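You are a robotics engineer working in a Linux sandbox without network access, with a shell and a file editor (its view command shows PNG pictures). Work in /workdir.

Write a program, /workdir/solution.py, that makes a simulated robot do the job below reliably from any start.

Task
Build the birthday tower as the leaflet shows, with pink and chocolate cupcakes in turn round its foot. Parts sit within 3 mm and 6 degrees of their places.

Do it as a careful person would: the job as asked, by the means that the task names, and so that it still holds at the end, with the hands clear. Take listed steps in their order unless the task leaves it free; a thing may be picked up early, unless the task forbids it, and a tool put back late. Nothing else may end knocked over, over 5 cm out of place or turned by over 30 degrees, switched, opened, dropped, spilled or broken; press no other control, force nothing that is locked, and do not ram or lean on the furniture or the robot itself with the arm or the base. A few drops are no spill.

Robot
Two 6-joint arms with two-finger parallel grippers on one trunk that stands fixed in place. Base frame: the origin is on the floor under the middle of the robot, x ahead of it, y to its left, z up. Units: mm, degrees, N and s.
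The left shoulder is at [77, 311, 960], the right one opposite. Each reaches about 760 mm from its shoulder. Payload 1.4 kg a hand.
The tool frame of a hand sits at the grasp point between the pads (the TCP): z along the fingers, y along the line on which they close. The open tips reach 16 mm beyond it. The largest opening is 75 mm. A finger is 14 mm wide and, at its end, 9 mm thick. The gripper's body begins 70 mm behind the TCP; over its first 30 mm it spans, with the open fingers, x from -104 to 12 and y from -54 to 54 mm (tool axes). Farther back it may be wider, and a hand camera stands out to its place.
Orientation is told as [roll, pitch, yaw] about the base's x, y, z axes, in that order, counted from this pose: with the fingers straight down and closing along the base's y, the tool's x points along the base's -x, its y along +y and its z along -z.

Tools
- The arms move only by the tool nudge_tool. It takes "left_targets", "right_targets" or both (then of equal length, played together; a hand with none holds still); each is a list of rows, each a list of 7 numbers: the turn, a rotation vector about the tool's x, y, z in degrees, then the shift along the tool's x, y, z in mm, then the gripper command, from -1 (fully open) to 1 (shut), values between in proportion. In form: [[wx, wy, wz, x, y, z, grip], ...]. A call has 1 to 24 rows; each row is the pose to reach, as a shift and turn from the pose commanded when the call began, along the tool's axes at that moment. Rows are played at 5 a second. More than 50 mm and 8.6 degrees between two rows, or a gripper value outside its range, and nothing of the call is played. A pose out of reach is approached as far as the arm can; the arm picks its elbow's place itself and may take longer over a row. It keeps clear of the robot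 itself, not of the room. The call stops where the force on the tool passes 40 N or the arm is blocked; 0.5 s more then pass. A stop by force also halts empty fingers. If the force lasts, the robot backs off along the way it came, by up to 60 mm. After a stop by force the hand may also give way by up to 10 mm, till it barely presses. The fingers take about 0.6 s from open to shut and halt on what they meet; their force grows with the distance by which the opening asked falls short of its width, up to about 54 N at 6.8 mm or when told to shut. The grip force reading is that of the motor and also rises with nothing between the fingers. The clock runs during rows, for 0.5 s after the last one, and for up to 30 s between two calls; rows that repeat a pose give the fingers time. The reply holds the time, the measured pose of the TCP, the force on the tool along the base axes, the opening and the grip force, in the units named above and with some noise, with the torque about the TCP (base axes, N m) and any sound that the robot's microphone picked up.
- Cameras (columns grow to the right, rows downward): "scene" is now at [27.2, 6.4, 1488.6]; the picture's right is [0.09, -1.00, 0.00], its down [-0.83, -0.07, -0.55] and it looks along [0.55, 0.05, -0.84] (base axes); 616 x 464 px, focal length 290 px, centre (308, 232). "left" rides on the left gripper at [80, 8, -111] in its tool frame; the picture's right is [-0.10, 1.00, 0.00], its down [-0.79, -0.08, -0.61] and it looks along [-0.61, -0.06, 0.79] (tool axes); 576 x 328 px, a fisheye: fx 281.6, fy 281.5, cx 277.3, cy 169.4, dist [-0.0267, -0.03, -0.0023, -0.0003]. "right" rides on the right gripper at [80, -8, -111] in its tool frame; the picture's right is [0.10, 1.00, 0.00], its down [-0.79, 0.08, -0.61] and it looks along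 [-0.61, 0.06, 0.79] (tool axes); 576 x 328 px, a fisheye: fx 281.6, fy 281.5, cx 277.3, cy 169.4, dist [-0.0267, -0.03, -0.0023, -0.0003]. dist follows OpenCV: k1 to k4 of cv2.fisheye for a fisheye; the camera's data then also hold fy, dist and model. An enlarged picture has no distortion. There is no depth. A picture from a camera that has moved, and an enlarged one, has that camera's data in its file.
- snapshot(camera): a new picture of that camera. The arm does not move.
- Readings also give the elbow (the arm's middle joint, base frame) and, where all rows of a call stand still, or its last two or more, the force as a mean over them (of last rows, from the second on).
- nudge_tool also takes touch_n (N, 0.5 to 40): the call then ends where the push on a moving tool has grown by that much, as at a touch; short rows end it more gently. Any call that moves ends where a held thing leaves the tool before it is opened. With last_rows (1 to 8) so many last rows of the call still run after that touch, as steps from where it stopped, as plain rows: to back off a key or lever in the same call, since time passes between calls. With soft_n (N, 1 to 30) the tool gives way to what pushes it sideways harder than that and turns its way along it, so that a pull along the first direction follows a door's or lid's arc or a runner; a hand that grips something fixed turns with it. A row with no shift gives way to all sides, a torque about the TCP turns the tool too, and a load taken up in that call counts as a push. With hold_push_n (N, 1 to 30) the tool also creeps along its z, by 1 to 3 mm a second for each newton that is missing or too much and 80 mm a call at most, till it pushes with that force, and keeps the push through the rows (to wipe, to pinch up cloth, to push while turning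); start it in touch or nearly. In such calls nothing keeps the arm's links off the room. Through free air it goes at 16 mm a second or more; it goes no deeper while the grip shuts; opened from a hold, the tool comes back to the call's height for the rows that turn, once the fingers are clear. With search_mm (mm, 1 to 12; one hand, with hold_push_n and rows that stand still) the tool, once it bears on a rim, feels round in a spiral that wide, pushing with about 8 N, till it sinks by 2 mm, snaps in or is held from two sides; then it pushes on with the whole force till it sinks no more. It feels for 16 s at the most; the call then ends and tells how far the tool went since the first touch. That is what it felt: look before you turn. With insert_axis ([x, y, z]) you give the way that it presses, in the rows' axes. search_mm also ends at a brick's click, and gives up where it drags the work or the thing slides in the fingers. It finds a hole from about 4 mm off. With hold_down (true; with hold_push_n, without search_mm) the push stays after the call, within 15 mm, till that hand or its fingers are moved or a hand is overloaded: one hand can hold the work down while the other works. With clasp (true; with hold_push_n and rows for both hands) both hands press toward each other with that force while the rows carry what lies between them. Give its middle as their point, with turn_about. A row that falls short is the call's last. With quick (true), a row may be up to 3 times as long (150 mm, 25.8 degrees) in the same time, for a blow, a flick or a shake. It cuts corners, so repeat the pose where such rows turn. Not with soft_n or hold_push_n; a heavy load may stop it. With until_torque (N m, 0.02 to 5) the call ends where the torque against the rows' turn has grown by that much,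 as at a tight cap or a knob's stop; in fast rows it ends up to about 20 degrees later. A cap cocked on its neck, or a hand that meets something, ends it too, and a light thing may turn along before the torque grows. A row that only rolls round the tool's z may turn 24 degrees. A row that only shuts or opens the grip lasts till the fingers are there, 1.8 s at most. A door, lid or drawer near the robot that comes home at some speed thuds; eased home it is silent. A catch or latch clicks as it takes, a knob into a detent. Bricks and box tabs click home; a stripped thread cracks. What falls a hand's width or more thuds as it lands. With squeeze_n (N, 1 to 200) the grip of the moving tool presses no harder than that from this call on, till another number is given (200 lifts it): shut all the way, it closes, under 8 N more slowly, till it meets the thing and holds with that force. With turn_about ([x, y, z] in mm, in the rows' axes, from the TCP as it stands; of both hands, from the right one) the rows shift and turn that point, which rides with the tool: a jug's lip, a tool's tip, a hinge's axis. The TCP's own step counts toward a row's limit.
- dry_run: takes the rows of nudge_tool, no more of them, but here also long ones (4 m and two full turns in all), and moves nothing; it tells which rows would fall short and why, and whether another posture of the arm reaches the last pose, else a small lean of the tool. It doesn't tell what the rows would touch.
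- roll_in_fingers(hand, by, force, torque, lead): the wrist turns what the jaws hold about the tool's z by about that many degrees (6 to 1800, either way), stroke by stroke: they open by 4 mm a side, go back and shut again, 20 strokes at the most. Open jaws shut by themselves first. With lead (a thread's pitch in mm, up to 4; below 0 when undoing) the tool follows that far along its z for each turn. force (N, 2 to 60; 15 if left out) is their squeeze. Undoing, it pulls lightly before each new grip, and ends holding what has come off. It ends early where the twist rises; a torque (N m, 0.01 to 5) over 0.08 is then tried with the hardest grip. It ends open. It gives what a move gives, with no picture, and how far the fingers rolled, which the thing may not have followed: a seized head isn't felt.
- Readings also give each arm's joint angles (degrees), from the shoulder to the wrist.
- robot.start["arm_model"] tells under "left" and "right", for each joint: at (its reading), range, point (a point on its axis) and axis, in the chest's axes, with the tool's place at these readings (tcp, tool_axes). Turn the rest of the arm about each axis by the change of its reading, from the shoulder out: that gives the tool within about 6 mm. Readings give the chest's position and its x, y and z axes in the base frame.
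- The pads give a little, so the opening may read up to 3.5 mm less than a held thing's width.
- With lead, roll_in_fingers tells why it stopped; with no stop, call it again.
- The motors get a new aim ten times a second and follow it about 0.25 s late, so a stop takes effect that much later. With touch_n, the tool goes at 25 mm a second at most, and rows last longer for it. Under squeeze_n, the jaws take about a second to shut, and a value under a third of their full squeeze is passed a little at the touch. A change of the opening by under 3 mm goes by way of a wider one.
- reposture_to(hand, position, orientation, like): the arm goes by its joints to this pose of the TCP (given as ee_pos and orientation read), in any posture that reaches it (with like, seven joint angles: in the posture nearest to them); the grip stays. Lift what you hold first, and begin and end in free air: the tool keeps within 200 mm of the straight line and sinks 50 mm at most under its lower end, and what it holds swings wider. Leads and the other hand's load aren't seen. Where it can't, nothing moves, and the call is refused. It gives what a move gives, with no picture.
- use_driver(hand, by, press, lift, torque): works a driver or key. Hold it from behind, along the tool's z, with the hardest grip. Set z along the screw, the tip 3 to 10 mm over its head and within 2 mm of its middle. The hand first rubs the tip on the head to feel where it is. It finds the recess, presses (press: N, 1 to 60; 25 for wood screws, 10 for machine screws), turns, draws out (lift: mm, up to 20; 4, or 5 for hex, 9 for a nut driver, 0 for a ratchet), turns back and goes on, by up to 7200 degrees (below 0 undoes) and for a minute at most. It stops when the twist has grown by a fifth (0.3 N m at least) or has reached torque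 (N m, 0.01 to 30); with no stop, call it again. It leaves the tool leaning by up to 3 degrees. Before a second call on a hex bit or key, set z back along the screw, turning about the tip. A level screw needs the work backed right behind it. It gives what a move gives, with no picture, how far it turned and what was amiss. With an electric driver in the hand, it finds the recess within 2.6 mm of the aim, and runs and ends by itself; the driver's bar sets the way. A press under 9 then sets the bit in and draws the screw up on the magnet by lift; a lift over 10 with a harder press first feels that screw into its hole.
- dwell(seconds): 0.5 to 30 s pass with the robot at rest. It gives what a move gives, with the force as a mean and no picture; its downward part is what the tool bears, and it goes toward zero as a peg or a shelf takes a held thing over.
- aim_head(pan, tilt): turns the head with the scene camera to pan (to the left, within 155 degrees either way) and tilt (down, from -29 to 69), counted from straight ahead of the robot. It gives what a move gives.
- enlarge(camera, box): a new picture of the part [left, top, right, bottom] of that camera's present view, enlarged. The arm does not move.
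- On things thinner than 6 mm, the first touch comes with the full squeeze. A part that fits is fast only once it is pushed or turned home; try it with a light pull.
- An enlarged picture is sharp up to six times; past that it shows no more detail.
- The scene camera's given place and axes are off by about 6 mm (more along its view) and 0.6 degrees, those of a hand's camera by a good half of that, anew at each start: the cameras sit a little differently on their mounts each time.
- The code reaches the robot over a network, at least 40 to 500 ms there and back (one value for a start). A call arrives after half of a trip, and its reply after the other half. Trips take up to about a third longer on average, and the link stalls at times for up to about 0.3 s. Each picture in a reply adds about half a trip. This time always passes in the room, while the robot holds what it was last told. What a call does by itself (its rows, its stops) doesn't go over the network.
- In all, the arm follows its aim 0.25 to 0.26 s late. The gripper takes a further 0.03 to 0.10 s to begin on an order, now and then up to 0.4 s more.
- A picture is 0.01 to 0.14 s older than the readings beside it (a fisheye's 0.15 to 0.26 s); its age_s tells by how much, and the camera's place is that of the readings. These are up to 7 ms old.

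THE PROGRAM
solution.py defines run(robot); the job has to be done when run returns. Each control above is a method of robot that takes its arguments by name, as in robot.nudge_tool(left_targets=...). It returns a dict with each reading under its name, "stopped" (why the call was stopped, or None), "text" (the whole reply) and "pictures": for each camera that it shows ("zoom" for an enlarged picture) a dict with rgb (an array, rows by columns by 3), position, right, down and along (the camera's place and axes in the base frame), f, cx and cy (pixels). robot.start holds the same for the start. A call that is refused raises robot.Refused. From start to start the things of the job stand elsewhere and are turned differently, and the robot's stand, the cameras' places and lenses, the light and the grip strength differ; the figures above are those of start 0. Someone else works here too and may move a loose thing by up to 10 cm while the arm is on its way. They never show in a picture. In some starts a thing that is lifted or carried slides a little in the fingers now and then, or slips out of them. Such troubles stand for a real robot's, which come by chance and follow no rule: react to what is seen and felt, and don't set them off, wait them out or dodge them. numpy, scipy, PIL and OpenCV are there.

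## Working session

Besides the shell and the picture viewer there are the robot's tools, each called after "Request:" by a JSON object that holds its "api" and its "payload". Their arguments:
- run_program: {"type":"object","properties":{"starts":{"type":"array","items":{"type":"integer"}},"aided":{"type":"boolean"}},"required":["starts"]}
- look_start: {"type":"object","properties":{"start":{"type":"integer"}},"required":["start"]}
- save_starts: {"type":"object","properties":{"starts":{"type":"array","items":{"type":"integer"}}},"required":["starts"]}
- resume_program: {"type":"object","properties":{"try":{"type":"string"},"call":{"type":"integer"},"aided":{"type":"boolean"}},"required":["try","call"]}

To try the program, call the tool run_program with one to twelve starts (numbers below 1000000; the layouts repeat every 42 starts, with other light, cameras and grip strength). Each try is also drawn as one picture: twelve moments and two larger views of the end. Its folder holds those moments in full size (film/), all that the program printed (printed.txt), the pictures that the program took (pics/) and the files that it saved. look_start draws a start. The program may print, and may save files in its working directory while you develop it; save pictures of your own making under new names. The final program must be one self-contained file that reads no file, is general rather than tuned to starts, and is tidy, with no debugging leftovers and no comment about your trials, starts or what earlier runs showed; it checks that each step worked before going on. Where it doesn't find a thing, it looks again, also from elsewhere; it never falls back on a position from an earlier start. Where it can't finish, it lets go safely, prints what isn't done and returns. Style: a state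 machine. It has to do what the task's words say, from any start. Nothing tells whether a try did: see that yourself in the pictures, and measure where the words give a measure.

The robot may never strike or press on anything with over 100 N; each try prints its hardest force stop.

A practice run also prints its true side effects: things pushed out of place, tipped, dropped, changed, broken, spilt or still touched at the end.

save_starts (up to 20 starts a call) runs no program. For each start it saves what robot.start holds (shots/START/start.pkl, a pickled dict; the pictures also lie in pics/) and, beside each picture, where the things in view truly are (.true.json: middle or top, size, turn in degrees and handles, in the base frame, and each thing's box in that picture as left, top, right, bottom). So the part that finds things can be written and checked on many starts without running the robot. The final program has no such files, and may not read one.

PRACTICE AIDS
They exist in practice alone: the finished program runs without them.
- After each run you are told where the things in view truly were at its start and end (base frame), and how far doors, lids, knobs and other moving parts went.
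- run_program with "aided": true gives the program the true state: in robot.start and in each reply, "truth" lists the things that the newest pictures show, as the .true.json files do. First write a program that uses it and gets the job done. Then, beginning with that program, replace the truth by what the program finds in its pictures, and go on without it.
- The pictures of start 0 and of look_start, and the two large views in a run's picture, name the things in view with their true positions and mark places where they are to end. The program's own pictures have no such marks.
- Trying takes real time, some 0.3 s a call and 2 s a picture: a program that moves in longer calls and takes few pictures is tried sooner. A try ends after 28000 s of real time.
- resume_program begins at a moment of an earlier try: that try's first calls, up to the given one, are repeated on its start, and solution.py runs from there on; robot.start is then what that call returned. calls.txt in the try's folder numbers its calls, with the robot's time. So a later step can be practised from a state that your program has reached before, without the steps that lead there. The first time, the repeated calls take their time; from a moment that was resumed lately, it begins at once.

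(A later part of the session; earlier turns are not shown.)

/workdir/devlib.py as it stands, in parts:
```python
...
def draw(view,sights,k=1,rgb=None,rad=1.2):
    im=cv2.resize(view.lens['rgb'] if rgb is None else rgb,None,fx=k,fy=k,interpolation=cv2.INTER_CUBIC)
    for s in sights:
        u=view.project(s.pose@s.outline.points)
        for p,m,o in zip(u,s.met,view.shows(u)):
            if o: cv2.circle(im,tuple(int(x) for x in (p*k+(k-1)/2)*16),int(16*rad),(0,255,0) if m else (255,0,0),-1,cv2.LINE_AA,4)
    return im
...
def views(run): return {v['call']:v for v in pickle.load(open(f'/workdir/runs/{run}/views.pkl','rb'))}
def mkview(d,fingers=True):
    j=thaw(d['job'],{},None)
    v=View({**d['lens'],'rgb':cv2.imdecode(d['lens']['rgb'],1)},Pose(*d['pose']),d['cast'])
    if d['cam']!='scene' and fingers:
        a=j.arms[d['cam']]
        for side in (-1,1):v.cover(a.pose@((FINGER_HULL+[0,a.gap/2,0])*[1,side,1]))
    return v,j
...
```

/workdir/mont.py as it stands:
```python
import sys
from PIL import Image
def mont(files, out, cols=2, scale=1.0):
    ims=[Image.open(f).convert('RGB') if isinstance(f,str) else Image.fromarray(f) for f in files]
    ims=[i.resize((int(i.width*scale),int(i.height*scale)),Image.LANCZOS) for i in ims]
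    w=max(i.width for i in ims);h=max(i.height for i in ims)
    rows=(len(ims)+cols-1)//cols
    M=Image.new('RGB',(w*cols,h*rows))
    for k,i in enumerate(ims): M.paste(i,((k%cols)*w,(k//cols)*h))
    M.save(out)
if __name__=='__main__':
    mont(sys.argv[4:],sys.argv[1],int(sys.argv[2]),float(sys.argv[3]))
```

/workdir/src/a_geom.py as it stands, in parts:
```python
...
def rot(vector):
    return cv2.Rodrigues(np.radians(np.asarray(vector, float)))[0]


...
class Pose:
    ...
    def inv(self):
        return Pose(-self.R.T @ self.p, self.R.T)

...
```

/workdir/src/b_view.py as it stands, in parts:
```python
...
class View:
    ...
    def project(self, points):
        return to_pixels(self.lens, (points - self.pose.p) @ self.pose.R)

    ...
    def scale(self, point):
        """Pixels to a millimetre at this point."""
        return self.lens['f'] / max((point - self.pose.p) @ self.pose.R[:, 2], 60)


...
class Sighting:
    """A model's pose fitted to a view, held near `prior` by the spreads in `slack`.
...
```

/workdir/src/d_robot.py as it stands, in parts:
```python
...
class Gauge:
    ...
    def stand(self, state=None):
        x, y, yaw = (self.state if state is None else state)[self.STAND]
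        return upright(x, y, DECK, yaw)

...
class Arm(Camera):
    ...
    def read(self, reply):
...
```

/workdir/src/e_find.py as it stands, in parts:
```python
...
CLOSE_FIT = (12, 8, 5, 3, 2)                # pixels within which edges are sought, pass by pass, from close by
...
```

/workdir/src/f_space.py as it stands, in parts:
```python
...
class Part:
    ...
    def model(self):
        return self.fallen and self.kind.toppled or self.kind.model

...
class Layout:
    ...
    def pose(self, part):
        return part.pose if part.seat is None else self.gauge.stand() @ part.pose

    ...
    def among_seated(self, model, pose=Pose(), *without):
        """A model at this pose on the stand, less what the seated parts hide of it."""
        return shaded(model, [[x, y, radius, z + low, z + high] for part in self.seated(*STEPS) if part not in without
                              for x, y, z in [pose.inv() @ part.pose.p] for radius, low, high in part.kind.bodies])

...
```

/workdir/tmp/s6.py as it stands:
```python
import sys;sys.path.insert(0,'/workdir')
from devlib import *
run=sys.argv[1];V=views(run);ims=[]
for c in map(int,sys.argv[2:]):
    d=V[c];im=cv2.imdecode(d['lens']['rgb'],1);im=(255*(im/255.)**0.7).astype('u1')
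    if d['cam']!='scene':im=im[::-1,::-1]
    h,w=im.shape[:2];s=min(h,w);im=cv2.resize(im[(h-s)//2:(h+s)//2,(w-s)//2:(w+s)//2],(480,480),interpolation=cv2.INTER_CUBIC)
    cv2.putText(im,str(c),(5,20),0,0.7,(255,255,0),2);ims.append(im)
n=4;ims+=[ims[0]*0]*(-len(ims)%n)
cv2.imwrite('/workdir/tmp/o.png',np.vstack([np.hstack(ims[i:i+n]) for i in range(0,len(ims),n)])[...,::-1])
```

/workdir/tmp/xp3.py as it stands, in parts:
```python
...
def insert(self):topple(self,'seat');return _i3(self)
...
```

```bash
cd /workdir; grep -hE " stand (left|right|scene) " runs/071_*/notes.txt runs/069_*/notes.txt | awk '{b=int($5*10); n[$4" "b]++} END{for(k in n)print k,n[k]}' | sort | tr '\n' ';'; echo; grep -E " stand (left|right) " runs/071_*/notes.txt runs/069_*/notes.txt | awk '$5<0.72' | cut -c1-140; awk '$1>=453 && $1<=560' runs/071_start93/notes.txt | grep -vE "TEXT|STOPPED|settle|seated|survey |weak" | cut -c1-170
```

```text
left 1 2;left 10 8;left 5 1;left 6 4;left 7 45;left 8 340;left 9 476;right 5 14;right 6 35;right 7 48;right 8 62;right 9 25;scene 10 1;scene 3 1;scene 4 2;scene 5 1;scene 9 12;
runs/071_start86/notes.txt:104 209 stand right 0.71 [ 0.17  0.05  0.47 -0.11 -0.22 -0.28]
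runs/071_start89/notes.txt:32 66 stand right 0.67 [-0.08  1.05 -0.06 -0.13  0.34  0.01]
runs/071_start89/notes.txt:71 156 stand right 0.66 [ 2.01  1.71  1.2   0.1  -0.23  0.19]
runs/071_start89/notes.txt:93 191 stand right 0.69 [ 2.05  1.   -0.09  0.23 -0.13  0.14]
runs/071_start89/notes.txt:116 226 stand right 0.59 [-0.38 -0.19  0.4  -0.04 -0.22 -0.23]
runs/071_start89/notes.txt:132 249 stand right 0.64 [-0.33  0.21 -0.03  0.05 -0.01 -0.02]
runs/071_start90/notes.txt:29 66 stand right 0.68 [-13.74  -5.73  -3.77   1.26   4.09  -4.52]
runs/071_start90/notes.txt:32 72 stand right 0.63 [ 0.28 -0.17 -1.73 -0.17  0.32 -0.16]
runs/071_start90/notes.txt:38 87 stand right 0.71 [ 0.27 -1.86 -1.41 -0.31 -0.27 -0.15]
runs/071_start90/notes.txt:71 170 stand right 0.59 [ 0.31 -0.38  1.07  0.03 -0.15 -0.06]
runs/071_start90/notes.txt:89 204 stand right 0.61 [ 0.83 -0.18 -0.36  0.15 -0.07  0.2 ]
runs/071_start90/notes.txt:109 238 stand right 0.55 [-0.04  0.06  0.22  0.01 -0.23 -0.23]
runs/071_start90/notes.txt:128 268 stand right 0.65 [ 1.14 -0.9  -0.05  0.06 -0.01 -0.19]
runs/071_start92/notes.txt:79 186 stand right 0.65 [ 0.04  2.28  0.84  0.39 -0.12  0.08]
runs/071_start92/notes.txt:115 257 stand right 0.67 [-0.13  0.84  0.07  0.04 -0.15 -0.11]
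runs/071_start92/notes.txt:138 299 stand right 0.66 [ 0.02  0.   -0.39 -0.19 -0.04  0.05]
runs/071_start93/notes.txt:31 64 stand right 0.69 [-0.37  0.53 -1.6   0.11  0.5  -0.18]
runs/071_start93/notes.txt:79 165 stand right 0.65 [ 0.31  1.2   1.88  0.18 -0.18 -0.15]
runs/071_start93/notes.txt:125 236 stand right 0.64 [-0.14  0.53  0.26  0.04 -0.2  -0.21]
runs/071_start93/notes.txt:144 265 stand right 0.69 [ 0.19  0.12 -0.25 -0.01 -0.01 -0.  ]
runs/071_start93/notes.txt:488 862 stand left 0.68 [-0.55 -0.18  0.01  0.14 -0.06 -0.11]
runs/071_start93/notes.txt:496 873 stand left 0.7 [-0.14  0.34  0.8   0.02 -0.09 -0.38]
runs/071_start93/notes.txt:556 991 stand left 0.64 [ 0.7   0.14  0.48  0.04 -0.06  0.09]
runs/071_start96/notes.txt:488 1112 stand left 0.53 [ 1.07  2.52 10.85  1.74 -6.12  1.1 ]
runs/071_start98/notes.txt:72 188 stand right 0.71 [ 1.32  0.35  1.36  0.12 -0.36 -0.32]
runs/071_start98/notes.txt:113 271 stand right 0.67 [-0.19  0.29  0.14 -0.01 -0.08 -0.04]
runs/071_start99/notes.txt:105 218 stand right 0.63 [ 0.6   0.69 -0.06  0.2  -0.27 -0.15]
runs/069_start100/notes.txt:56 118 stand right 0.68 [ 0.37  1.16  0.01  0.09  0.16 -0.01]
runs/069_start100/notes.txt:89 175 stand right 0.7 [-0.38  0.12 -0.42 -0.05 -0.08 -0.12]
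runs/069_start104/notes.txt:31 62 stand right 0.61 [ 1.82 -0.77 -0.55 -0.23 -0.38 -0.24]
runs/069_start104/notes.txt:70 149 stand right 0.64 [-0.16  0.87  1.62  0.1  -0.09 -0.09]
runs/069_start104/notes.txt:88 182 stand right 0.65 [ 0.12  0.13  0.47  0.21 -0.09  0.17]
runs/069_start104/notes.txt:104 212 stand right 0.59 [-0.25  0.31  0.24 -0.04 -0.2  -0.29]
runs/069_start104/notes.txt:119 241 stand right 0.68 [ 0.47 -0.44 -0.26 -0.11  0.01  0.1 ]
runs/069_start105/notes.txt:28 67 stand right 0.69 [ 3.51  4.91 10.75  1.02 -1.67 -0.78]
runs/069_start105/notes.txt:31 73 stand right 0.67 [ 0.11  0.01 -2.38 -0.19  0.06 -0.13]
runs/069_start105/notes.txt:76 180 stand right 0.55 [ 1.06  0.56  1.3   0.07 -0.3   0.08]
runs/069_start105/notes.txt:98 223 stand right 0.58 [ 0.98 -0.42  0.4   0.22 -0.07  0.14]
runs/069_start105/notes.txt:121 268 stand right 0.56 [ 0.18 -0.23  0.67  0.02 -0.19 -0.32]
runs/069_start105/notes.txt:140 302 stand right 0.66 [ 0.05  0.03  0.28 -0.04  0.07 -0.12]
runs/069_start108/notes.txt:106 204 stand right 0.71 [ 0.35  1.39  0.1   0.38 -0.2   0.09]
runs/069_start108/notes.txt:142 266 stand right 0.67 [ 0.29  0.16 -0.92 -0.14 -0.16 -0.24]
runs/069_start108/notes.txt:328 568 stand left 0.68 [-1.12  1.22  0.21  0.25  0.05  0.5 ]
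runs/069_start108/notes.txt:337 579 stand left 0.64 [ 1.36  2.46  2.01  0.14 -0.06  0.61]
runs/069_start111/notes.txt:48 104 stand left 0.17 [ -8.2   -9.11   2.93   7.84 -14.93   4.96]
runs/069_start91/notes.txt:26 57 stand right 0.66 [-0.11 11.01  3.19  1.45 -1.84 -0.82]
runs/069_start91/notes.txt:29 62 stand right 0.59 [ 1.78 -0.55 -1.17 -0.04 -0.   -0.21]
runs/069_start91/notes.txt:33 72 stand right 0.71 [-0.87 -0.9  -0.2  -0.11  0.15 -0.06]
runs/069_start91/notes.txt:35 77 stand right 0.65 [ 0.31 -2.34 -0.97 -0.51 -0.15 -0.01]
runs/069_start91/notes.txt:68 151 stand right 0.54 [ 0.94  0.39  1.59 -0.04 -0.2  -0.13]
runs/069_start91/notes.txt:89 189 stand right 0.61 [-0.33 -0.73 -0.08  0.12  0.07  0.19]
runs/069_start91/notes.txt:107 221 stand right 0.56 [-0.8  -0.45 -0.2  -0.15 -0.08 -0.28]
runs/069_start91/notes.txt:125 251 stand right 0.65 [ 0.5   0.27 -0.21  0.03 -0.14  0.06]
runs/069_start94/notes.txt:73 164 stand right 0.64 [ 1.31  1.05  1.2   0.01 -0.26  0.04]
runs/069_start94/notes.txt:101 225 stand right 0.7 [ 0.53  1.16  0.95  0.1  -0.18 -0.09]
runs/069_start94/notes.txt:123 265 stand right 0.71 [ 0.43  0.64  0.18  0.25 -0.07  0.15]
runs/069_start94/notes.txt:133 280 stand right 0.68 [ 1.06  0.33  0.53  0.26 -0.13  0.1 ]
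runs/069_start94/notes.txt:144 296 stand right 0.67 [ 0.62 -0.    0.07  0.2  -0.02  0.16]
runs/069_start97/notes.txt:31 62 stand right 0.58 [ 0.07 -0.3  -0.35 -0.13 -0.01 -0.01]
runs/069_start97/notes.txt:37 76 stand right 0.66 [-2.82 -0.38 -2.37 -0.52  0.19  0.33]
runs/069_start97/notes.txt:50 106 stand left 0.13 [-3.23 15.89 -0.29  5.99  6.89  2.26]
runs/069_start97/notes.txt:70 152 stand right 0.55 [ 0.03  0.55  0.95  0.28 -0.02 -0.06]
runs/069_start97/notes.txt:89 186 stand right 0.51 [ 0.36  0.33  0.15  0.33 -0.08  0.19]
runs/069_start97/notes.txt:106 217 stand right 0.53 [ 0.43 -0.15  0.35 -0.03 -0.23 -0.25]
runs/069_start97/notes.txt:125 249 stand right 0.62 [ 0.74  0.55  0.18  0.11 -0.13  0.15]
453 804 STATE carry
453 804 TOPPLE chocolate tray 44.48 [684.44 191.62 822.22]
453 804 topple failed the left arm cannot reach there
453 804 carry 8.0 0.74
454 808 STATE insert
455 808 held 0.88 [-1.58  0.41  0.57  0.    2.2  -0.06] 42.2 0.3
455 808 in hand [ 0.54  0.09  0.9   1.91  1.08 -0.  ]
455 808 stand left 0.82 [-0.24 -1.56  0.84  0.01 -0.06 -0.21]
455 808 seat [-2.89  3.78 14.42] 2.94
460 815 insert [ 0.66 -0.09 -0.34] [-0.15 -0.02 -0.04]
461 815 grip (0.9032258064516129, -0.9316300031335913) (0.7419354838709677, -1.3200956510692095)
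461 815 STATE release
464 819 STATE inspect
465 819 placed 0.8
465 819 stand left 0.83 [ 0.48 -0.32  0.11  0.   -0.19 -0.02]
467 823 stand left 1.0 [ 0.13  0.11 -1.27  0.14 -0.08  0.03]
467 823 ring 0.67 [-2.15  0.24 -0.69  3.31  4.27 13.01] 5.39
467 823 STATE choose
467 823 plan chocolate cupcake [548.81  64.96 761.31] 0 8.0 53.0
467 823 STATE fetch
470 831 part 0.72 [ 5.79 -9.93 -1.45 -1.06 -4.07 -1.58]
470 831 STATE choose
470 831 plan chocolate cupcake [554.6   55.03 759.86] 0 8.0 53.0
470 831 STATE fetch
473 835 part 0.81 [ 2.02 -6.21  0.31 -3.09 -2.01 -6.37]
480 846 cradle [42.6 42.6 42.6 42.6] 0.35
485 858 cradle [42.6 42.6 42.6 42.6] 0.52
485 858 gap 42.6 [ 0.28  0.11 -0.74 -0.16 -0.13  0.41]
486 860 STATE carry
486 860 carry 8.0 0.73
487 862 STATE insert
488 862 held 0.71 [-0.38 -0.03 -0.04  0.01  0.96 -0.03] 42.6 0.6
488 862 slid 0.89 [  5.17  -0.41 -12.94   0.15   1.8   -0.1 ]
488 862 in hand [-1.35 -0.48  5.16 -3.03 -1.77  0.  ]
488 862 stand left 0.68 [-0.55 -0.18  0.01  0.14 -0.06 -0.11]
488 862 seat [-3.78 -0.99 16.78] 3.05
489 865 lagging [-0.16  0.3   0.25  0.65 -0.33  0.07]
491 867 lagging [ 0.    0.05  0.   -0.65  0.07  0.  ]
494 872 insert [ 1.72 -2.67  5.11] [0.56 0.51 0.32]
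496 873 held 0.76 [-0.48 -0.29  0.1  -0.32  0.58  0.44] 42.8 0.5
496 873 in hand [-0.22 -0.14  0.32  0.76 -0.21 -0.04]
496 873 stand left 0.7 [-0.14  0.34  0.8   0.02 -0.09 -0.38]
496 873 seat [ 1.26 -3.1  15.98] 0.56
499 877 insert [ 1.78 -1.    4.16] [0.03 0.47 0.14]
501 879 held 0.54 [-0.74 -0.65 -0.43 -0.07  0.17  0.24] 42.8 0.6
501 879 slid 0.85 [  8.6    0.81 -15.83  -0.62  16.47   0.8 ]
501 879 in hand [ 0.12  0.16  2.93 19.21  8.4  -0.22]
501 879 STATE put_back
501 879 put back [460.14 317.2  770.64] 8.0
502 884 lagging [-0.04  0.08  0.37  0.62  0.11  0.02]
510 896 lagging [ 0.    0.1  -0.18  0.95  0.    0.  ]
511 898 STATE survey
519 903 fallen (0.66, 0.66, [455.0, 319.0, 744.0], 0) (0.86, 0.86, [470.0, 329.0, 761.0], 76) (0.52, 0.52, [663.0, -582.0, 780.0], 132)
519 903 STATE choose
519 903 STATE study
521 934 study (0.67, [453.0, 313.0, 770.0], 0, 41) (0.74, [454.0, 314.0, 770.0], 79, -50)
521 934 STATE choose
521 934 plan chocolate cupcake [453.21 313.35 744.15] 0 7.1 35.0
521 934 STATE fetch
524 944 part 0.86 [ 2.43  4.65 -1.05  1.31  2.1   3.5 ]
531 955 cradle [42.7 42.7 42.7 42.7] 0.65
531 955 gap 42.7 [-0.75 -0.45  0.4  -0.05 -0.28 -0.12]
532 957 STATE carry
532 957 carry 7.03 1.81
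533 962 lagging [-0.06  0.35  0.65  0.48  0.08  0.22]
534 964 STATE insert
535 964 held 0.64 [-0.85 -0.4  -1.14 -0.17  0.39  0.14] 42.7 0.9
535 964 slid 0.83 [-0.71 -0.54 -2.01 -0.22  9.16  0.21]
535 964 in hand [-0.83 -0.06  1.83  8.7   0.2  -0.07]
535 964 stand left 0.89 [-0.26 -0.75  0.94 -0.2  -0.01 -0.11]
535 964 seat [-1.64  4.29 18.5 ] 8.71
536 966 lagging [0.02 0.6  0.16 0.15 0.14 0.04]
542 974 lagging [-0.    0.   -0.   -0.62  0.   -0.18]
545 979 insert [ 3.61 -1.32  5.03] [ 0.29  0.81 -0.22]
547 980 held 0.66 [-0.94  0.79  0.07  0.18  0.6  -0.25] 42.7 0.4
547 980 slid 0.95 [ 0.63  0.48 -1.98  0.61 10.98 -0.8 ]
547 980 in hand [0.6  0.02 0.73 8.48 2.06 0.25]
547 980 stand left 0.79 [ 0.36  0.07  0.69 -0.18 -0.15  0.  ]
547 980 seat [ 3.49  1.39 19.11] 8.16
548 982 lagging [ 0.01 -0.03 -0.08  0.36  0.31  0.62]
551 987 insert [-1.5  -3.15 -0.39] [ 0.19 -0.39 -0.12]
552 987 grip (0.8620689655172413, 0.5086387679924655) (0.8620689655172413, 0.5238948055435912)
552 987 STATE release
555 991 STATE inspect
556 991 placed 0.76
556 991 stand left 0.64 [ 0.7   0.14  0.48  0.04 -0.06  0.09]
558 995 stand left 0.99 [ 0.04  0.33 -1.06  0.06  0.14 -0.01]
558 995 ring 0.59 [-1.59  2.34  0.51  1.82  0.3  17.55] 1.83
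558 995 STATE choose
558 995 STATE survey
```

```bash
cd /workdir; awk '$1>=432 && $1<=453' runs/071_start93/notes.txt | grep -vE "TEXT|STOPPED|settle|seated|survey |weak" | cut -c1-170; python3 -c "
import sys;sys.path.insert(0,'/workdir')
from devlib import *
print([k for k in views('071_start93') if 430<k<560])"; python3 tmp/s6.py 071_start93 455 465 467 473 488 501 521 558
```

```text
432 767 placed 0.91
432 767 stand left 0.86 [-0.18 -1.64  0.56 -0.13 -0.07 -0.2 ]
434 771 stand left 0.88 [-0.9   0.09 -0.56  0.22  0.13  0.  ]
434 771 ring 0.84 [-0.06  1.42  1.05  0.01 -0.39 -0.27] 0.39
434 771 STATE choose
434 771 plan chocolate cupcake [690.06 190.16 744.  ] 0 7.31 45.0
434 771 STATE fetch
437 778 part 0.88 [-0.07  0.61  1.67  0.    0.05 -7.09]
440 783 lagging [-0.    0.    0.   -0.71  0.    0.03]
442 786 trouble stopped in row 2 (left hand): the held thing left the tool; the commanded pose is now the measured one [-0.78  1.32 -2.58 -0.02  0.16  0.37] 2 45.7 0.1
446 792 cradle [43.2 43.2 43.2 43.2] 0.48
451 800 cradle [42.2 42.2 42.2 42.2] 0.65
451 800 gap 42.2 [-0.13  0.21 -1.17  0.54 -0.64 -0.1 ]
452 802 lagging [-0.    0.74  0.37  0.27 -0.   -0.  ]
453 804 STATE carry
453 804 TOPPLE chocolate tray 44.48 [684.44 191.62 822.22]
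453 804 topple failed the left arm cannot reach there
453 804 carry 8.0 0.74
[432, 434, 437, 455, 461, 465, 467, 470, 473, 488, 496, 501, 519, 521, 524, 535, 547, 552, 556, 558]
```

View /workdir/tmp/o.png

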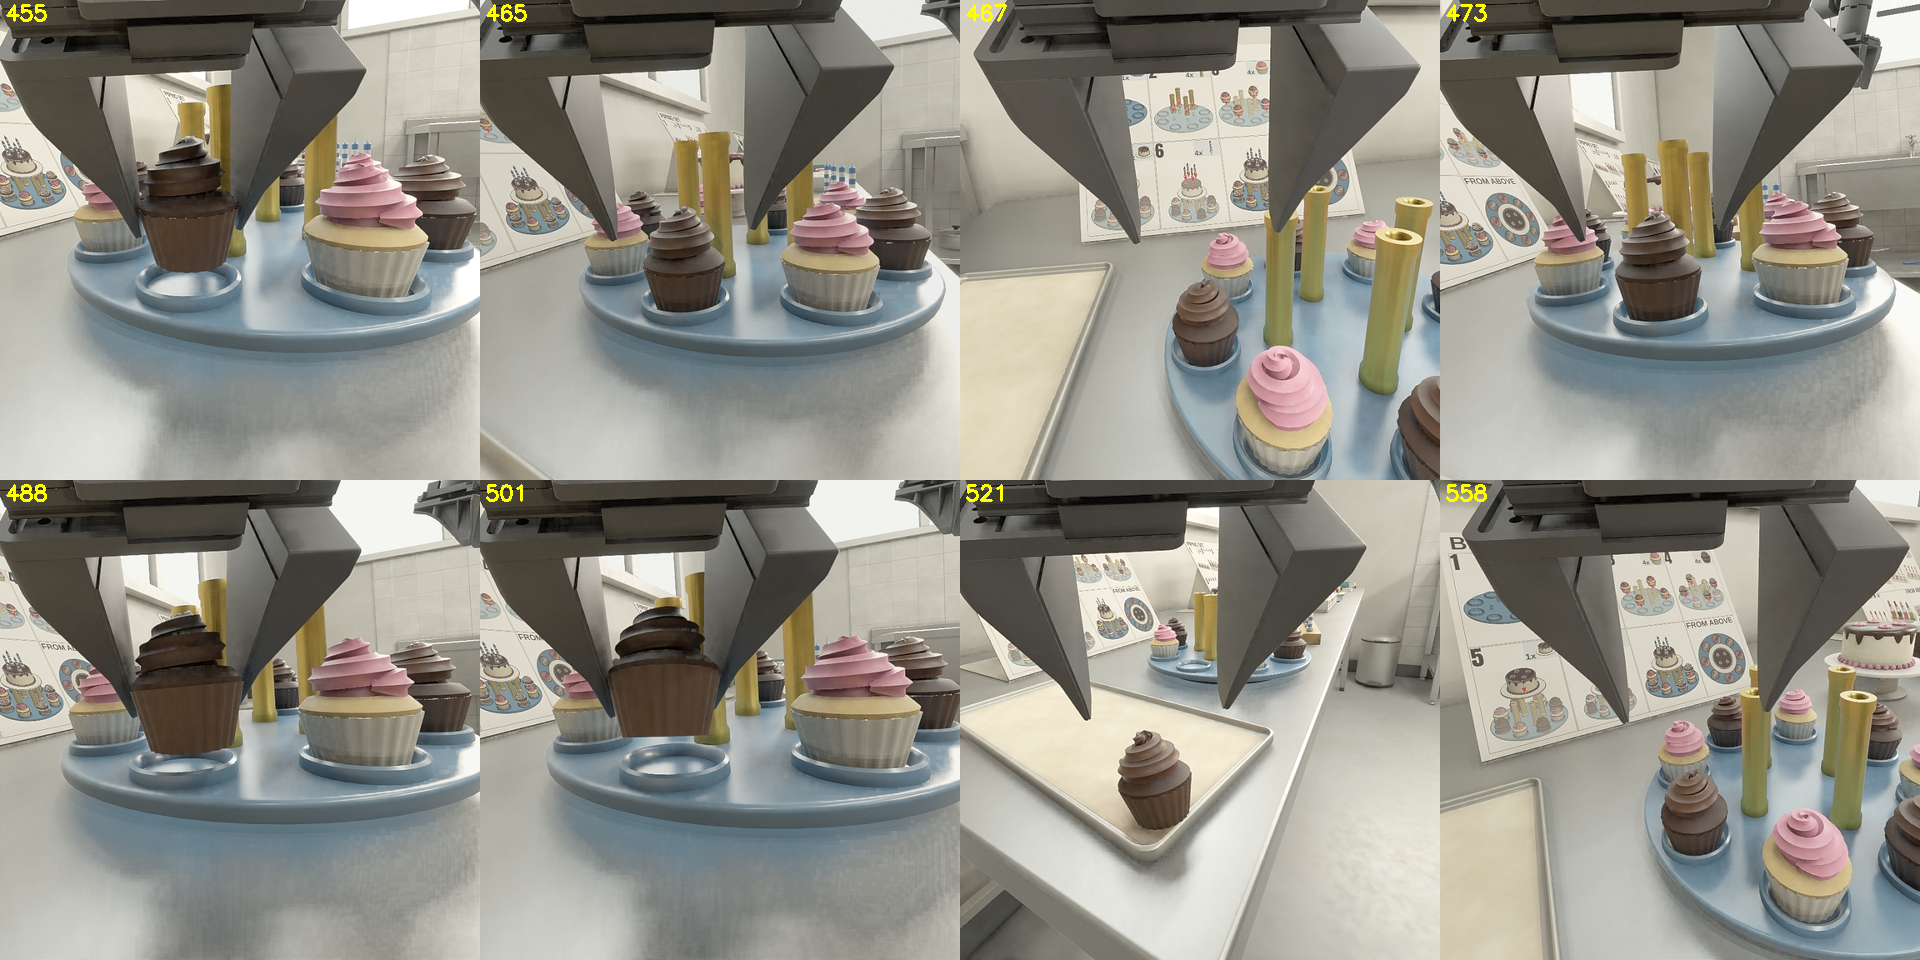

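```bash
cd /workdir; python3 - <<'EOF'
import glob,re,numpy as np
rows=[]
for r in sorted(glob.glob('runs/069_*')+glob.glob('runs/071_*')):
    cur=None
    for l in open(r+'/notes.txt'):
        w=l.split()
        if len(w)<4:continue
        if w[2]=='plan':cur=dict(run=r[5:],call=w[0],kind=w[3],cr=[],pitch=w[-1],x=float(re.findall(r'[-\d.]+',l.split('[')[1])[0]))
        if not cur:continue
        if w[2]=='part':cur['part']=float(w[3])
        if w[2]=='cradle':x=re.findall(r'[\d.]+',l.split('cradle')[1]);cur['cr'].append((float(x[-2]),float(x[-1])))
        if w[2]=='held':cur.setdefault('held',float(w[3]))
        if w[2]=='placed':cur['placed']=float(w[3])
        if w[2]=='ring' and w[3]!='gap':cur['ring']=float(w[3]);cur['tilt']=float(w[-1]);rows.append(cur);cur=None
for k in ('pink','chocolate'):
    for n in (1,2):
        R=[r for r in rows if r['kind']==k and len(r['cr'])==n]
        print(k,n,len(R),'ring',np.percentile([r['ring'] for r in R],[0,10,25,50,75]).round(2),'tilt',np.percentile([r['tilt'] for r in R],[50,90,100]).round(1))
        for r in sorted(R,key=lambda r:r['ring'])[:10]:print('   ',r)
EOF
```

```text
pink 1 72 ring [0.6  0.75 0.81 0.84 0.86] tilt [0.8 1.6 3.4]
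    {'run': '069_start94', 'call': '244', 'kind': 'pink', 'cr': [(42.9, 1.05)], 'pitch': '35.0', 'x': 474.93, 'part': 0.77, 'held': 0.8, 'placed': 0.74, 'ring': 0.6, 'tilt': 0.97}
    {'run': '069_start104', 'call': '251', 'kind': 'pink', 'cr': [(42.6, 1.2)], 'pitch': '45.0', 'x': 684.76, 'part': 0.81, 'held': 0.89, 'placed': 0.63, 'ring': 0.69, 'tilt': 1.35}
    {'run': '071_start96', 'call': '219', 'kind': 'pink', 'cr': [(42.5, 0.75)], 'pitch': '35.0', 'x': 562.44, 'part': 0.71, 'held': 0.89, 'placed': 0.79, 'ring': 0.7, 'tilt': 1.83}
    {'run': '069_start100', 'call': '166', 'kind': 'pink', 'cr': [(42.7, 0.92)], 'pitch': '35.0', 'x': 372.54, 'part': 0.84, 'held': 0.87, 'placed': 0.87, 'ring': 0.74, 'tilt': 1.64}
    {'run': '071_start90', 'call': '232', 'kind': 'pink', 'cr': [(42.5, 0.7)], 'pitch': '35.0', 'x': 540.95, 'part': 0.76, 'held': 0.9, 'placed': 0.82, 'ring': 0.74, 'tilt': 1.64}
    {'run': '071_start92', 'call': '270', 'kind': 'pink', 'cr': [(42.8, 1.02)], 'pitch': '45.0', 'x': 687.6, 'part': 0.81, 'held': 0.94, 'placed': 0.65, 'ring': 0.75, 'tilt': 0.62}
    {'run': '071_start98', 'call': '152', 'kind': 'pink', 'cr': [(42.9, 0.85)], 'pitch': '20.0', 'x': 418.3, 'part': 0.79, 'held': 0.8, 'placed': 0.82, 'ring': 0.75, 'tilt': 3.43}
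    {'run': '071_start99', 'call': '136', 'kind': 'pink', 'cr': [(42.8, 0.95)], 'pitch': '35.0', 'x': 402.66, 'part': 0.7, 'held': 0.98, 'placed': 0.84, 'ring': 0.75, 'tilt': 0.93}
    {'run': '069_start104', 'call': '163', 'kind': 'pink', 'cr': [(42.9, 1.05)], 'pitch': '35.0', 'x': 517.6, 'part': 0.73, 'held': 0.76, 'placed': 0.71, 'ring': 0.77, 'tilt': 0.62}
    {'run': '069_start104', 'call': '136', 'kind': 'pink', 'cr': [(42.9, 1.1)], 'pitch': '35.0', 'x': 433.72, 'part': 0.81, 'held': 0.74, 'placed': 0.79, 'ring': 0.78, 'tilt': 1.78}
pink 2 8 ring [0.49 0.63 0.71 0.77 0.84] tilt [1.6 3.1 4.7]
    {'run': '071_start96', 'call': '340', 'kind': 'pink', 'cr': [(43.0, 0.42), (42.0, 0.62)], 'pitch': '35.0', 'x': 631.38, 'part': 0.6, 'held': 0.96, 'placed': 0.81, 'ring': 0.49, 'tilt': 1.57}
    {'run': '071_start96', 'call': '141', 'kind': 'pink', 'cr': [(42.9, 0.35), (41.9, 0.75)], 'pitch': '20.0', 'x': 393.93, 'part': 0.84, 'held': 0.84, 'placed': 0.77, 'ring': 0.69, 'tilt': 2.27}
    {'run': '071_start90', 'call': '144', 'kind': 'pink', 'cr': [(43.4, 0.42), (42.4, 0.3)], 'pitch': '35.0', 'x': 387.66, 'part': 0.8, 'held': 0.8, 'placed': 0.74, 'ring': 0.72, 'tilt': 4.66}
    {'run': '071_start99', 'call': '225', 'kind': 'pink', 'cr': [(42.9, 0.43), (42.1, 0.6)], 'pitch': '35.0', 'x': 556.39, 'part': 0.74, 'held': 0.81, 'placed': 0.84, 'ring': 0.73, 'tilt': 2.45}
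    {'run': '071_start93', 'call': '161', 'kind': 'pink', 'cr': [(42.8, 0.38), (42.8, 0.25)], 'pitch': '35.0', 'x': 456.25, 'part': 0.8, 'held': 0.91, 'placed': 0.87, 'ring': 0.81, 'tilt': 0.72}
    {'run': '071_start93', 'call': '240', 'kind': 'pink', 'cr': [(43.0, 0.48), (42.6, 0.22)], 'pitch': '35.0', 'x': 624.32, 'part': 0.74, 'held': 0.82, 'placed': 0.84, 'ring': 0.84, 'tilt': 1.7}
    {'run': '069_start108', 'call': '210', 'kind': 'pink', 'cr': [(42.9, 0.5), (42.2, 0.85)], 'pitch': '35.0', 'x': 546.56, 'part': 0.71, 'held': 0.78, 'placed': 0.82, 'ring': 0.85, 'tilt': 0.27}
    {'run': '071_start95', 'call': '178', 'kind': 'pink', 'cr': [(42.7, 0.5), (42.2, 0.97)], 'pitch': '20.0', 'x': 494.12, 'part': 0.69, 'held': 0.82, 'placed': 0.87, 'ring': 0.85, 'tilt': 0.02}
chocolate 1 74 ring [0.48 0.72 0.78 0.84 0.89] tilt [0.7 1.7 5. ]
    {'run': '071_start96', 'call': '475', 'kind': 'chocolate', 'cr': [(42.2, 0.68)], 'pitch': '35.0', 'x': 533.88, 'part': 0.81, 'held': 0.8, 'placed': 0.91, 'ring': 0.48, 'tilt': 0.56}
    {'run': '071_start93', 'call': '521', 'kind': 'chocolate', 'cr': [(42.7, 0.65)], 'pitch': '35.0', 'x': 453.21, 'part': 0.86, 'held': 0.64, 'placed': 0.76, 'ring': 0.59, 'tilt': 1.83}
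    {'run': '071_start96', 'call': '523', 'kind': 'chocolate', 'cr': [(42.8, 0.55)], 'pitch': '25.0', 'x': 560.74, 'part': 0.95, 'held': 0.93, 'placed': 0.87, 'ring': 0.59, 'tilt': 0.89}
    {'run': '069_start94', 'call': '405', 'kind': 'chocolate', 'cr': [(42.8, 0.57)], 'pitch': '25.0', 'x': 470.52, 'part': 0.98, 'held': 0.96, 'placed': 0.89, 'ring': 0.61, 'tilt': 2.26}
    {'run': '071_start96', 'call': '391', 'kind': 'chocolate', 'cr': [(43.0, 0.52)], 'pitch': '25.0', 'x': 407.52, 'part': 1.0, 'held': 0.98, 'placed': 0.98, 'ring': 0.61, 'tilt': 0.97}
    {'run': '071_start99', 'call': '388', 'kind': 'chocolate', 'cr': [(42.9, 1.3)], 'pitch': '25.0', 'x': 558.57, 'part': 0.86, 'held': 0.95, 'placed': 0.85, 'ring': 0.71, 'tilt': 0.68}
    {'run': '069_start104', 'call': '337', 'kind': 'chocolate', 'cr': [(43.1, 1.08)], 'pitch': '25.0', 'x': 531.91, 'part': 1.0, 'held': 0.98, 'placed': 0.89, 'ring': 0.72, 'tilt': 1.03}
    {'run': '069_start97', 'call': '382', 'kind': 'chocolate', 'cr': [(43.0, 1.08)], 'pitch': '25.0', 'x': 519.03, 'part': 0.84, 'held': 1.0, 'placed': 0.87, 'ring': 0.72, 'tilt': 0.42}
    {'run': '071_start99', 'call': '351', 'kind': 'chocolate', 'cr': [(42.8, 0.77)], 'pitch': '25.0', 'x': 480.0, 'part': 1.0, 'held': 0.98, 'placed': 0.91, 'ring': 0.72, 'tilt': 1.4}
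    {'run': '069_start97', 'call': '342', 'kind': 'chocolate', 'cr': [(42.9, 1.0)], 'pitch': '25.0', 'x': 442.83, 'part': 1.0, 'held': 0.98, 'placed': 0.96, 'ring': 0.74, 'tilt': 1.12}
chocolate 2 4 ring [0.67 0.7  0.74 0.77 0.78] tilt [1.7 4.3 5.4]
    {'run': '071_start93', 'call': '434', 'kind': 'chocolate', 'cr': [(43.2, 0.48), (42.2, 0.65)], 'pitch': '45.0', 'x': 690.06, 'part': 0.88, 'held': 0.88, 'placed': 0.8, 'ring': 0.67, 'tilt': 5.39}
    {'run': '069_start104', 'call': '418', 'kind': 'chocolate', 'cr': [(43.0, 0.42), (42.6, 0.77)], 'pitch': '45.0', 'x': 678.01, 'part': 0.78, 'held': 0.55, 'placed': 0.67, 'ring': 0.76, 'tilt': 1.67}
    {'run': '069_start108', 'call': '454', 'kind': 'chocolate', 'cr': [(43.5, 0.25), (42.4, 1.1)], 'pitch': '45.0', 'x': 677.41, 'part': 0.76, 'held': 0.9, 'placed': 0.85, 'ring': 0.78, 'tilt': 1.68}
    {'run': '071_start98', 'call': '326', 'kind': 'chocolate', 'cr': [(43.0, 0.45), (42.4, 0.45)], 'pitch': '25.0', 'x': 430.51, 'part': 1.0, 'held': 0.98, 'placed': 0.98, 'ring': 0.78, 'tilt': 0.95}
```

```bash
cd /workdir; grep -E " ring [01]" runs/071_start96/notes.txt | cut -c1-100; cat > tmp/s7.py <<'EOF'
import sys;sys.path.insert(0,'/workdir')
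from devlib import *
ims=[]
def scaled(model,sx,sy,yaw,sz=1):
    R=rot([0,0,yaw]);M=R@np.diag([sx,sy,sz])@R.T;Mi=np.linalg.inv(M)
    return lambda eye:[(st,p@M.T,a,i) for st,p,a,i in model(Mi@eye)]
for run in sys.argv[1:]:
    V=views(run);N=open(f'runs/{run}/notes.txt').read().split('\n')
    for l in N:
        w=l.split()
        if len(w)>3 and w[2]=='ring' and w[3]!='gap':
            c=int(w[0]);c0=max(k for k in V if k<c);out=[]
            for cc in (c0,c):
                v,j=mkview(V[cc]);p=j.part;pose=j.layout.pose(p)
                st=Sighting(v,j.layout.among_seated(stand_model),j.gauge.stand(),[30,30,30,6,6,10],(10,7,5));pose=st.pose@p.pose
                best=[]
                for s in (0.85,0.9,0.95,1,1.05):
                    S=Sighting(v,scaled(p.kind.seated_model,s,s,0),pose,[1.2,1.2,0.5,1,1,3],CLOSE_FIT);best.append((round(S.share,2)))
                out.append(best)
            S=Sighting(v,p.kind.seated_model,pose,[1.2,1.2,0.5,1,1,3],CLOSE_FIT);k=300/(75*v.scale(pose.p))
            im=draw(v,[S],k,(255*(v.lens['rgb']/255.)**0.6).astype('u1'),1.5);u=(v.project(S.pose@p.kind.middle)*k).astype(int)
            im=np.pad(im,((150,150),(150,150),(0,0)))[u[1]:u[1]+300,u[0]:u[0]+300][::-1,::-1].copy()
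            cv2.putText(im,run[9:]+' '+str(c),(5,20),0,0.6,(255,255,0),2);ims.append(im)
            print(run,c,p.kind.name[:4],w[3],*[np.array(o) for o in out])
n=7;ims+=[ims[0]*0]*(-len(ims)%n)
cv2.imwrite('/workdir/tmp/o.png',np.vstack([np.hstack(ims[i:i+n]) for i in range(0,len(ims),n)])[...,::-1])
EOF
export OMP_NUM_THREADS=1; python3 tmp/s7.py 071_start96 071_start89
```

```text
169 376 ring 0.69 [ -0.34   1.3    0.28   0.41   2.23 -12.12] 2.27
195 427 ring 0.81 [-0.08  1.7   0.48 -0.13  0.72 -0.45] 0.73
243 528 ring 0.7 [ -0.67   0.25   0.71  -1.26  -1.33 -10.18] 1.83
371 826 ring 0.49 [  1.38   1.22   0.6    0.32  -1.54 -11.02] 1.57
416 934 ring 0.61 [ -0.85   2.22   0.69   0.97  -0.11 -20.37] 0.97
510 1146 ring 0.48 [ 0.39 -1.11  0.38 -0.42 -0.37 -7.86] 0.56
548 1227 ring 0.59 [  0.28   0.8    1.05   0.36  -0.82 -16.28] 0.89
071_start96 169 pink 0.69 [0.68 0.73 0.87 0.76 0.6 ] [0.68 0.73 0.81 0.77 0.55]
071_start96 195 pink 0.81 [0.56 0.61 0.69 0.82 0.69] [0.61 0.66 0.73 0.81 0.66]
071_start96 243 pink 0.7 [0.69 0.81 0.81 0.79 0.56] [0.6  0.76 0.76 0.84 0.73]
071_start96 371 pink 0.49 [0.73 0.77 0.81 0.61 0.55] [0.58 0.65 0.84 0.76 0.61]
071_start96 416 choc 0.61 [0.59 0.83 1.   0.8  0.67] [0.65 0.78 0.87 0.76 0.57]
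071_start96 510 choc 0.48 [0.83 0.74 0.98 0.67 0.63] [0.85 0.93 0.76 0.48 0.39]
071_start96 548 choc 0.59 [0.72 0.91 0.91 0.76 0.54] [0.76 0.67 0.78 0.74 0.52]
071_start89 175 pink 0.89 [0.5  0.58 0.82 0.94 0.71] [0.6  0.65 0.68 0.82 0.63]
071_start89 202 pink 0.81 [0.66 0.71 0.74 0.82 0.58] [0.53 0.6  0.65 0.82 0.71]
071_start89 250 pink 0.84 [0.55 0.74 0.81 0.9  0.73] [0.68 0.77 0.87 0.84 0.52]
071_start89 287 pink 0.87 [0.56 0.63 0.77 0.89 0.77] [0.58 0.73 0.79 0.9  0.71]
071_start89 332 choc 0.89 [0.67 0.85 0.72 0.93 0.8 ] [0.57 0.76 0.85 0.87 0.52]
071_start89 369 choc 0.78 [0.7  0.85 0.78 0.87 0.76] [0.8  0.83 0.93 0.85 0.61]
071_start89 408 choc 0.85 [0.7  0.76 0.7  0.89 0.83] [0.76 0.7  0.83 0.85 0.57]
071_start89 432 choc 0.93 [0.65 0.78 0.83 0.98 0.65] [0.48 0.72 0.85 0.89 0.57]
```

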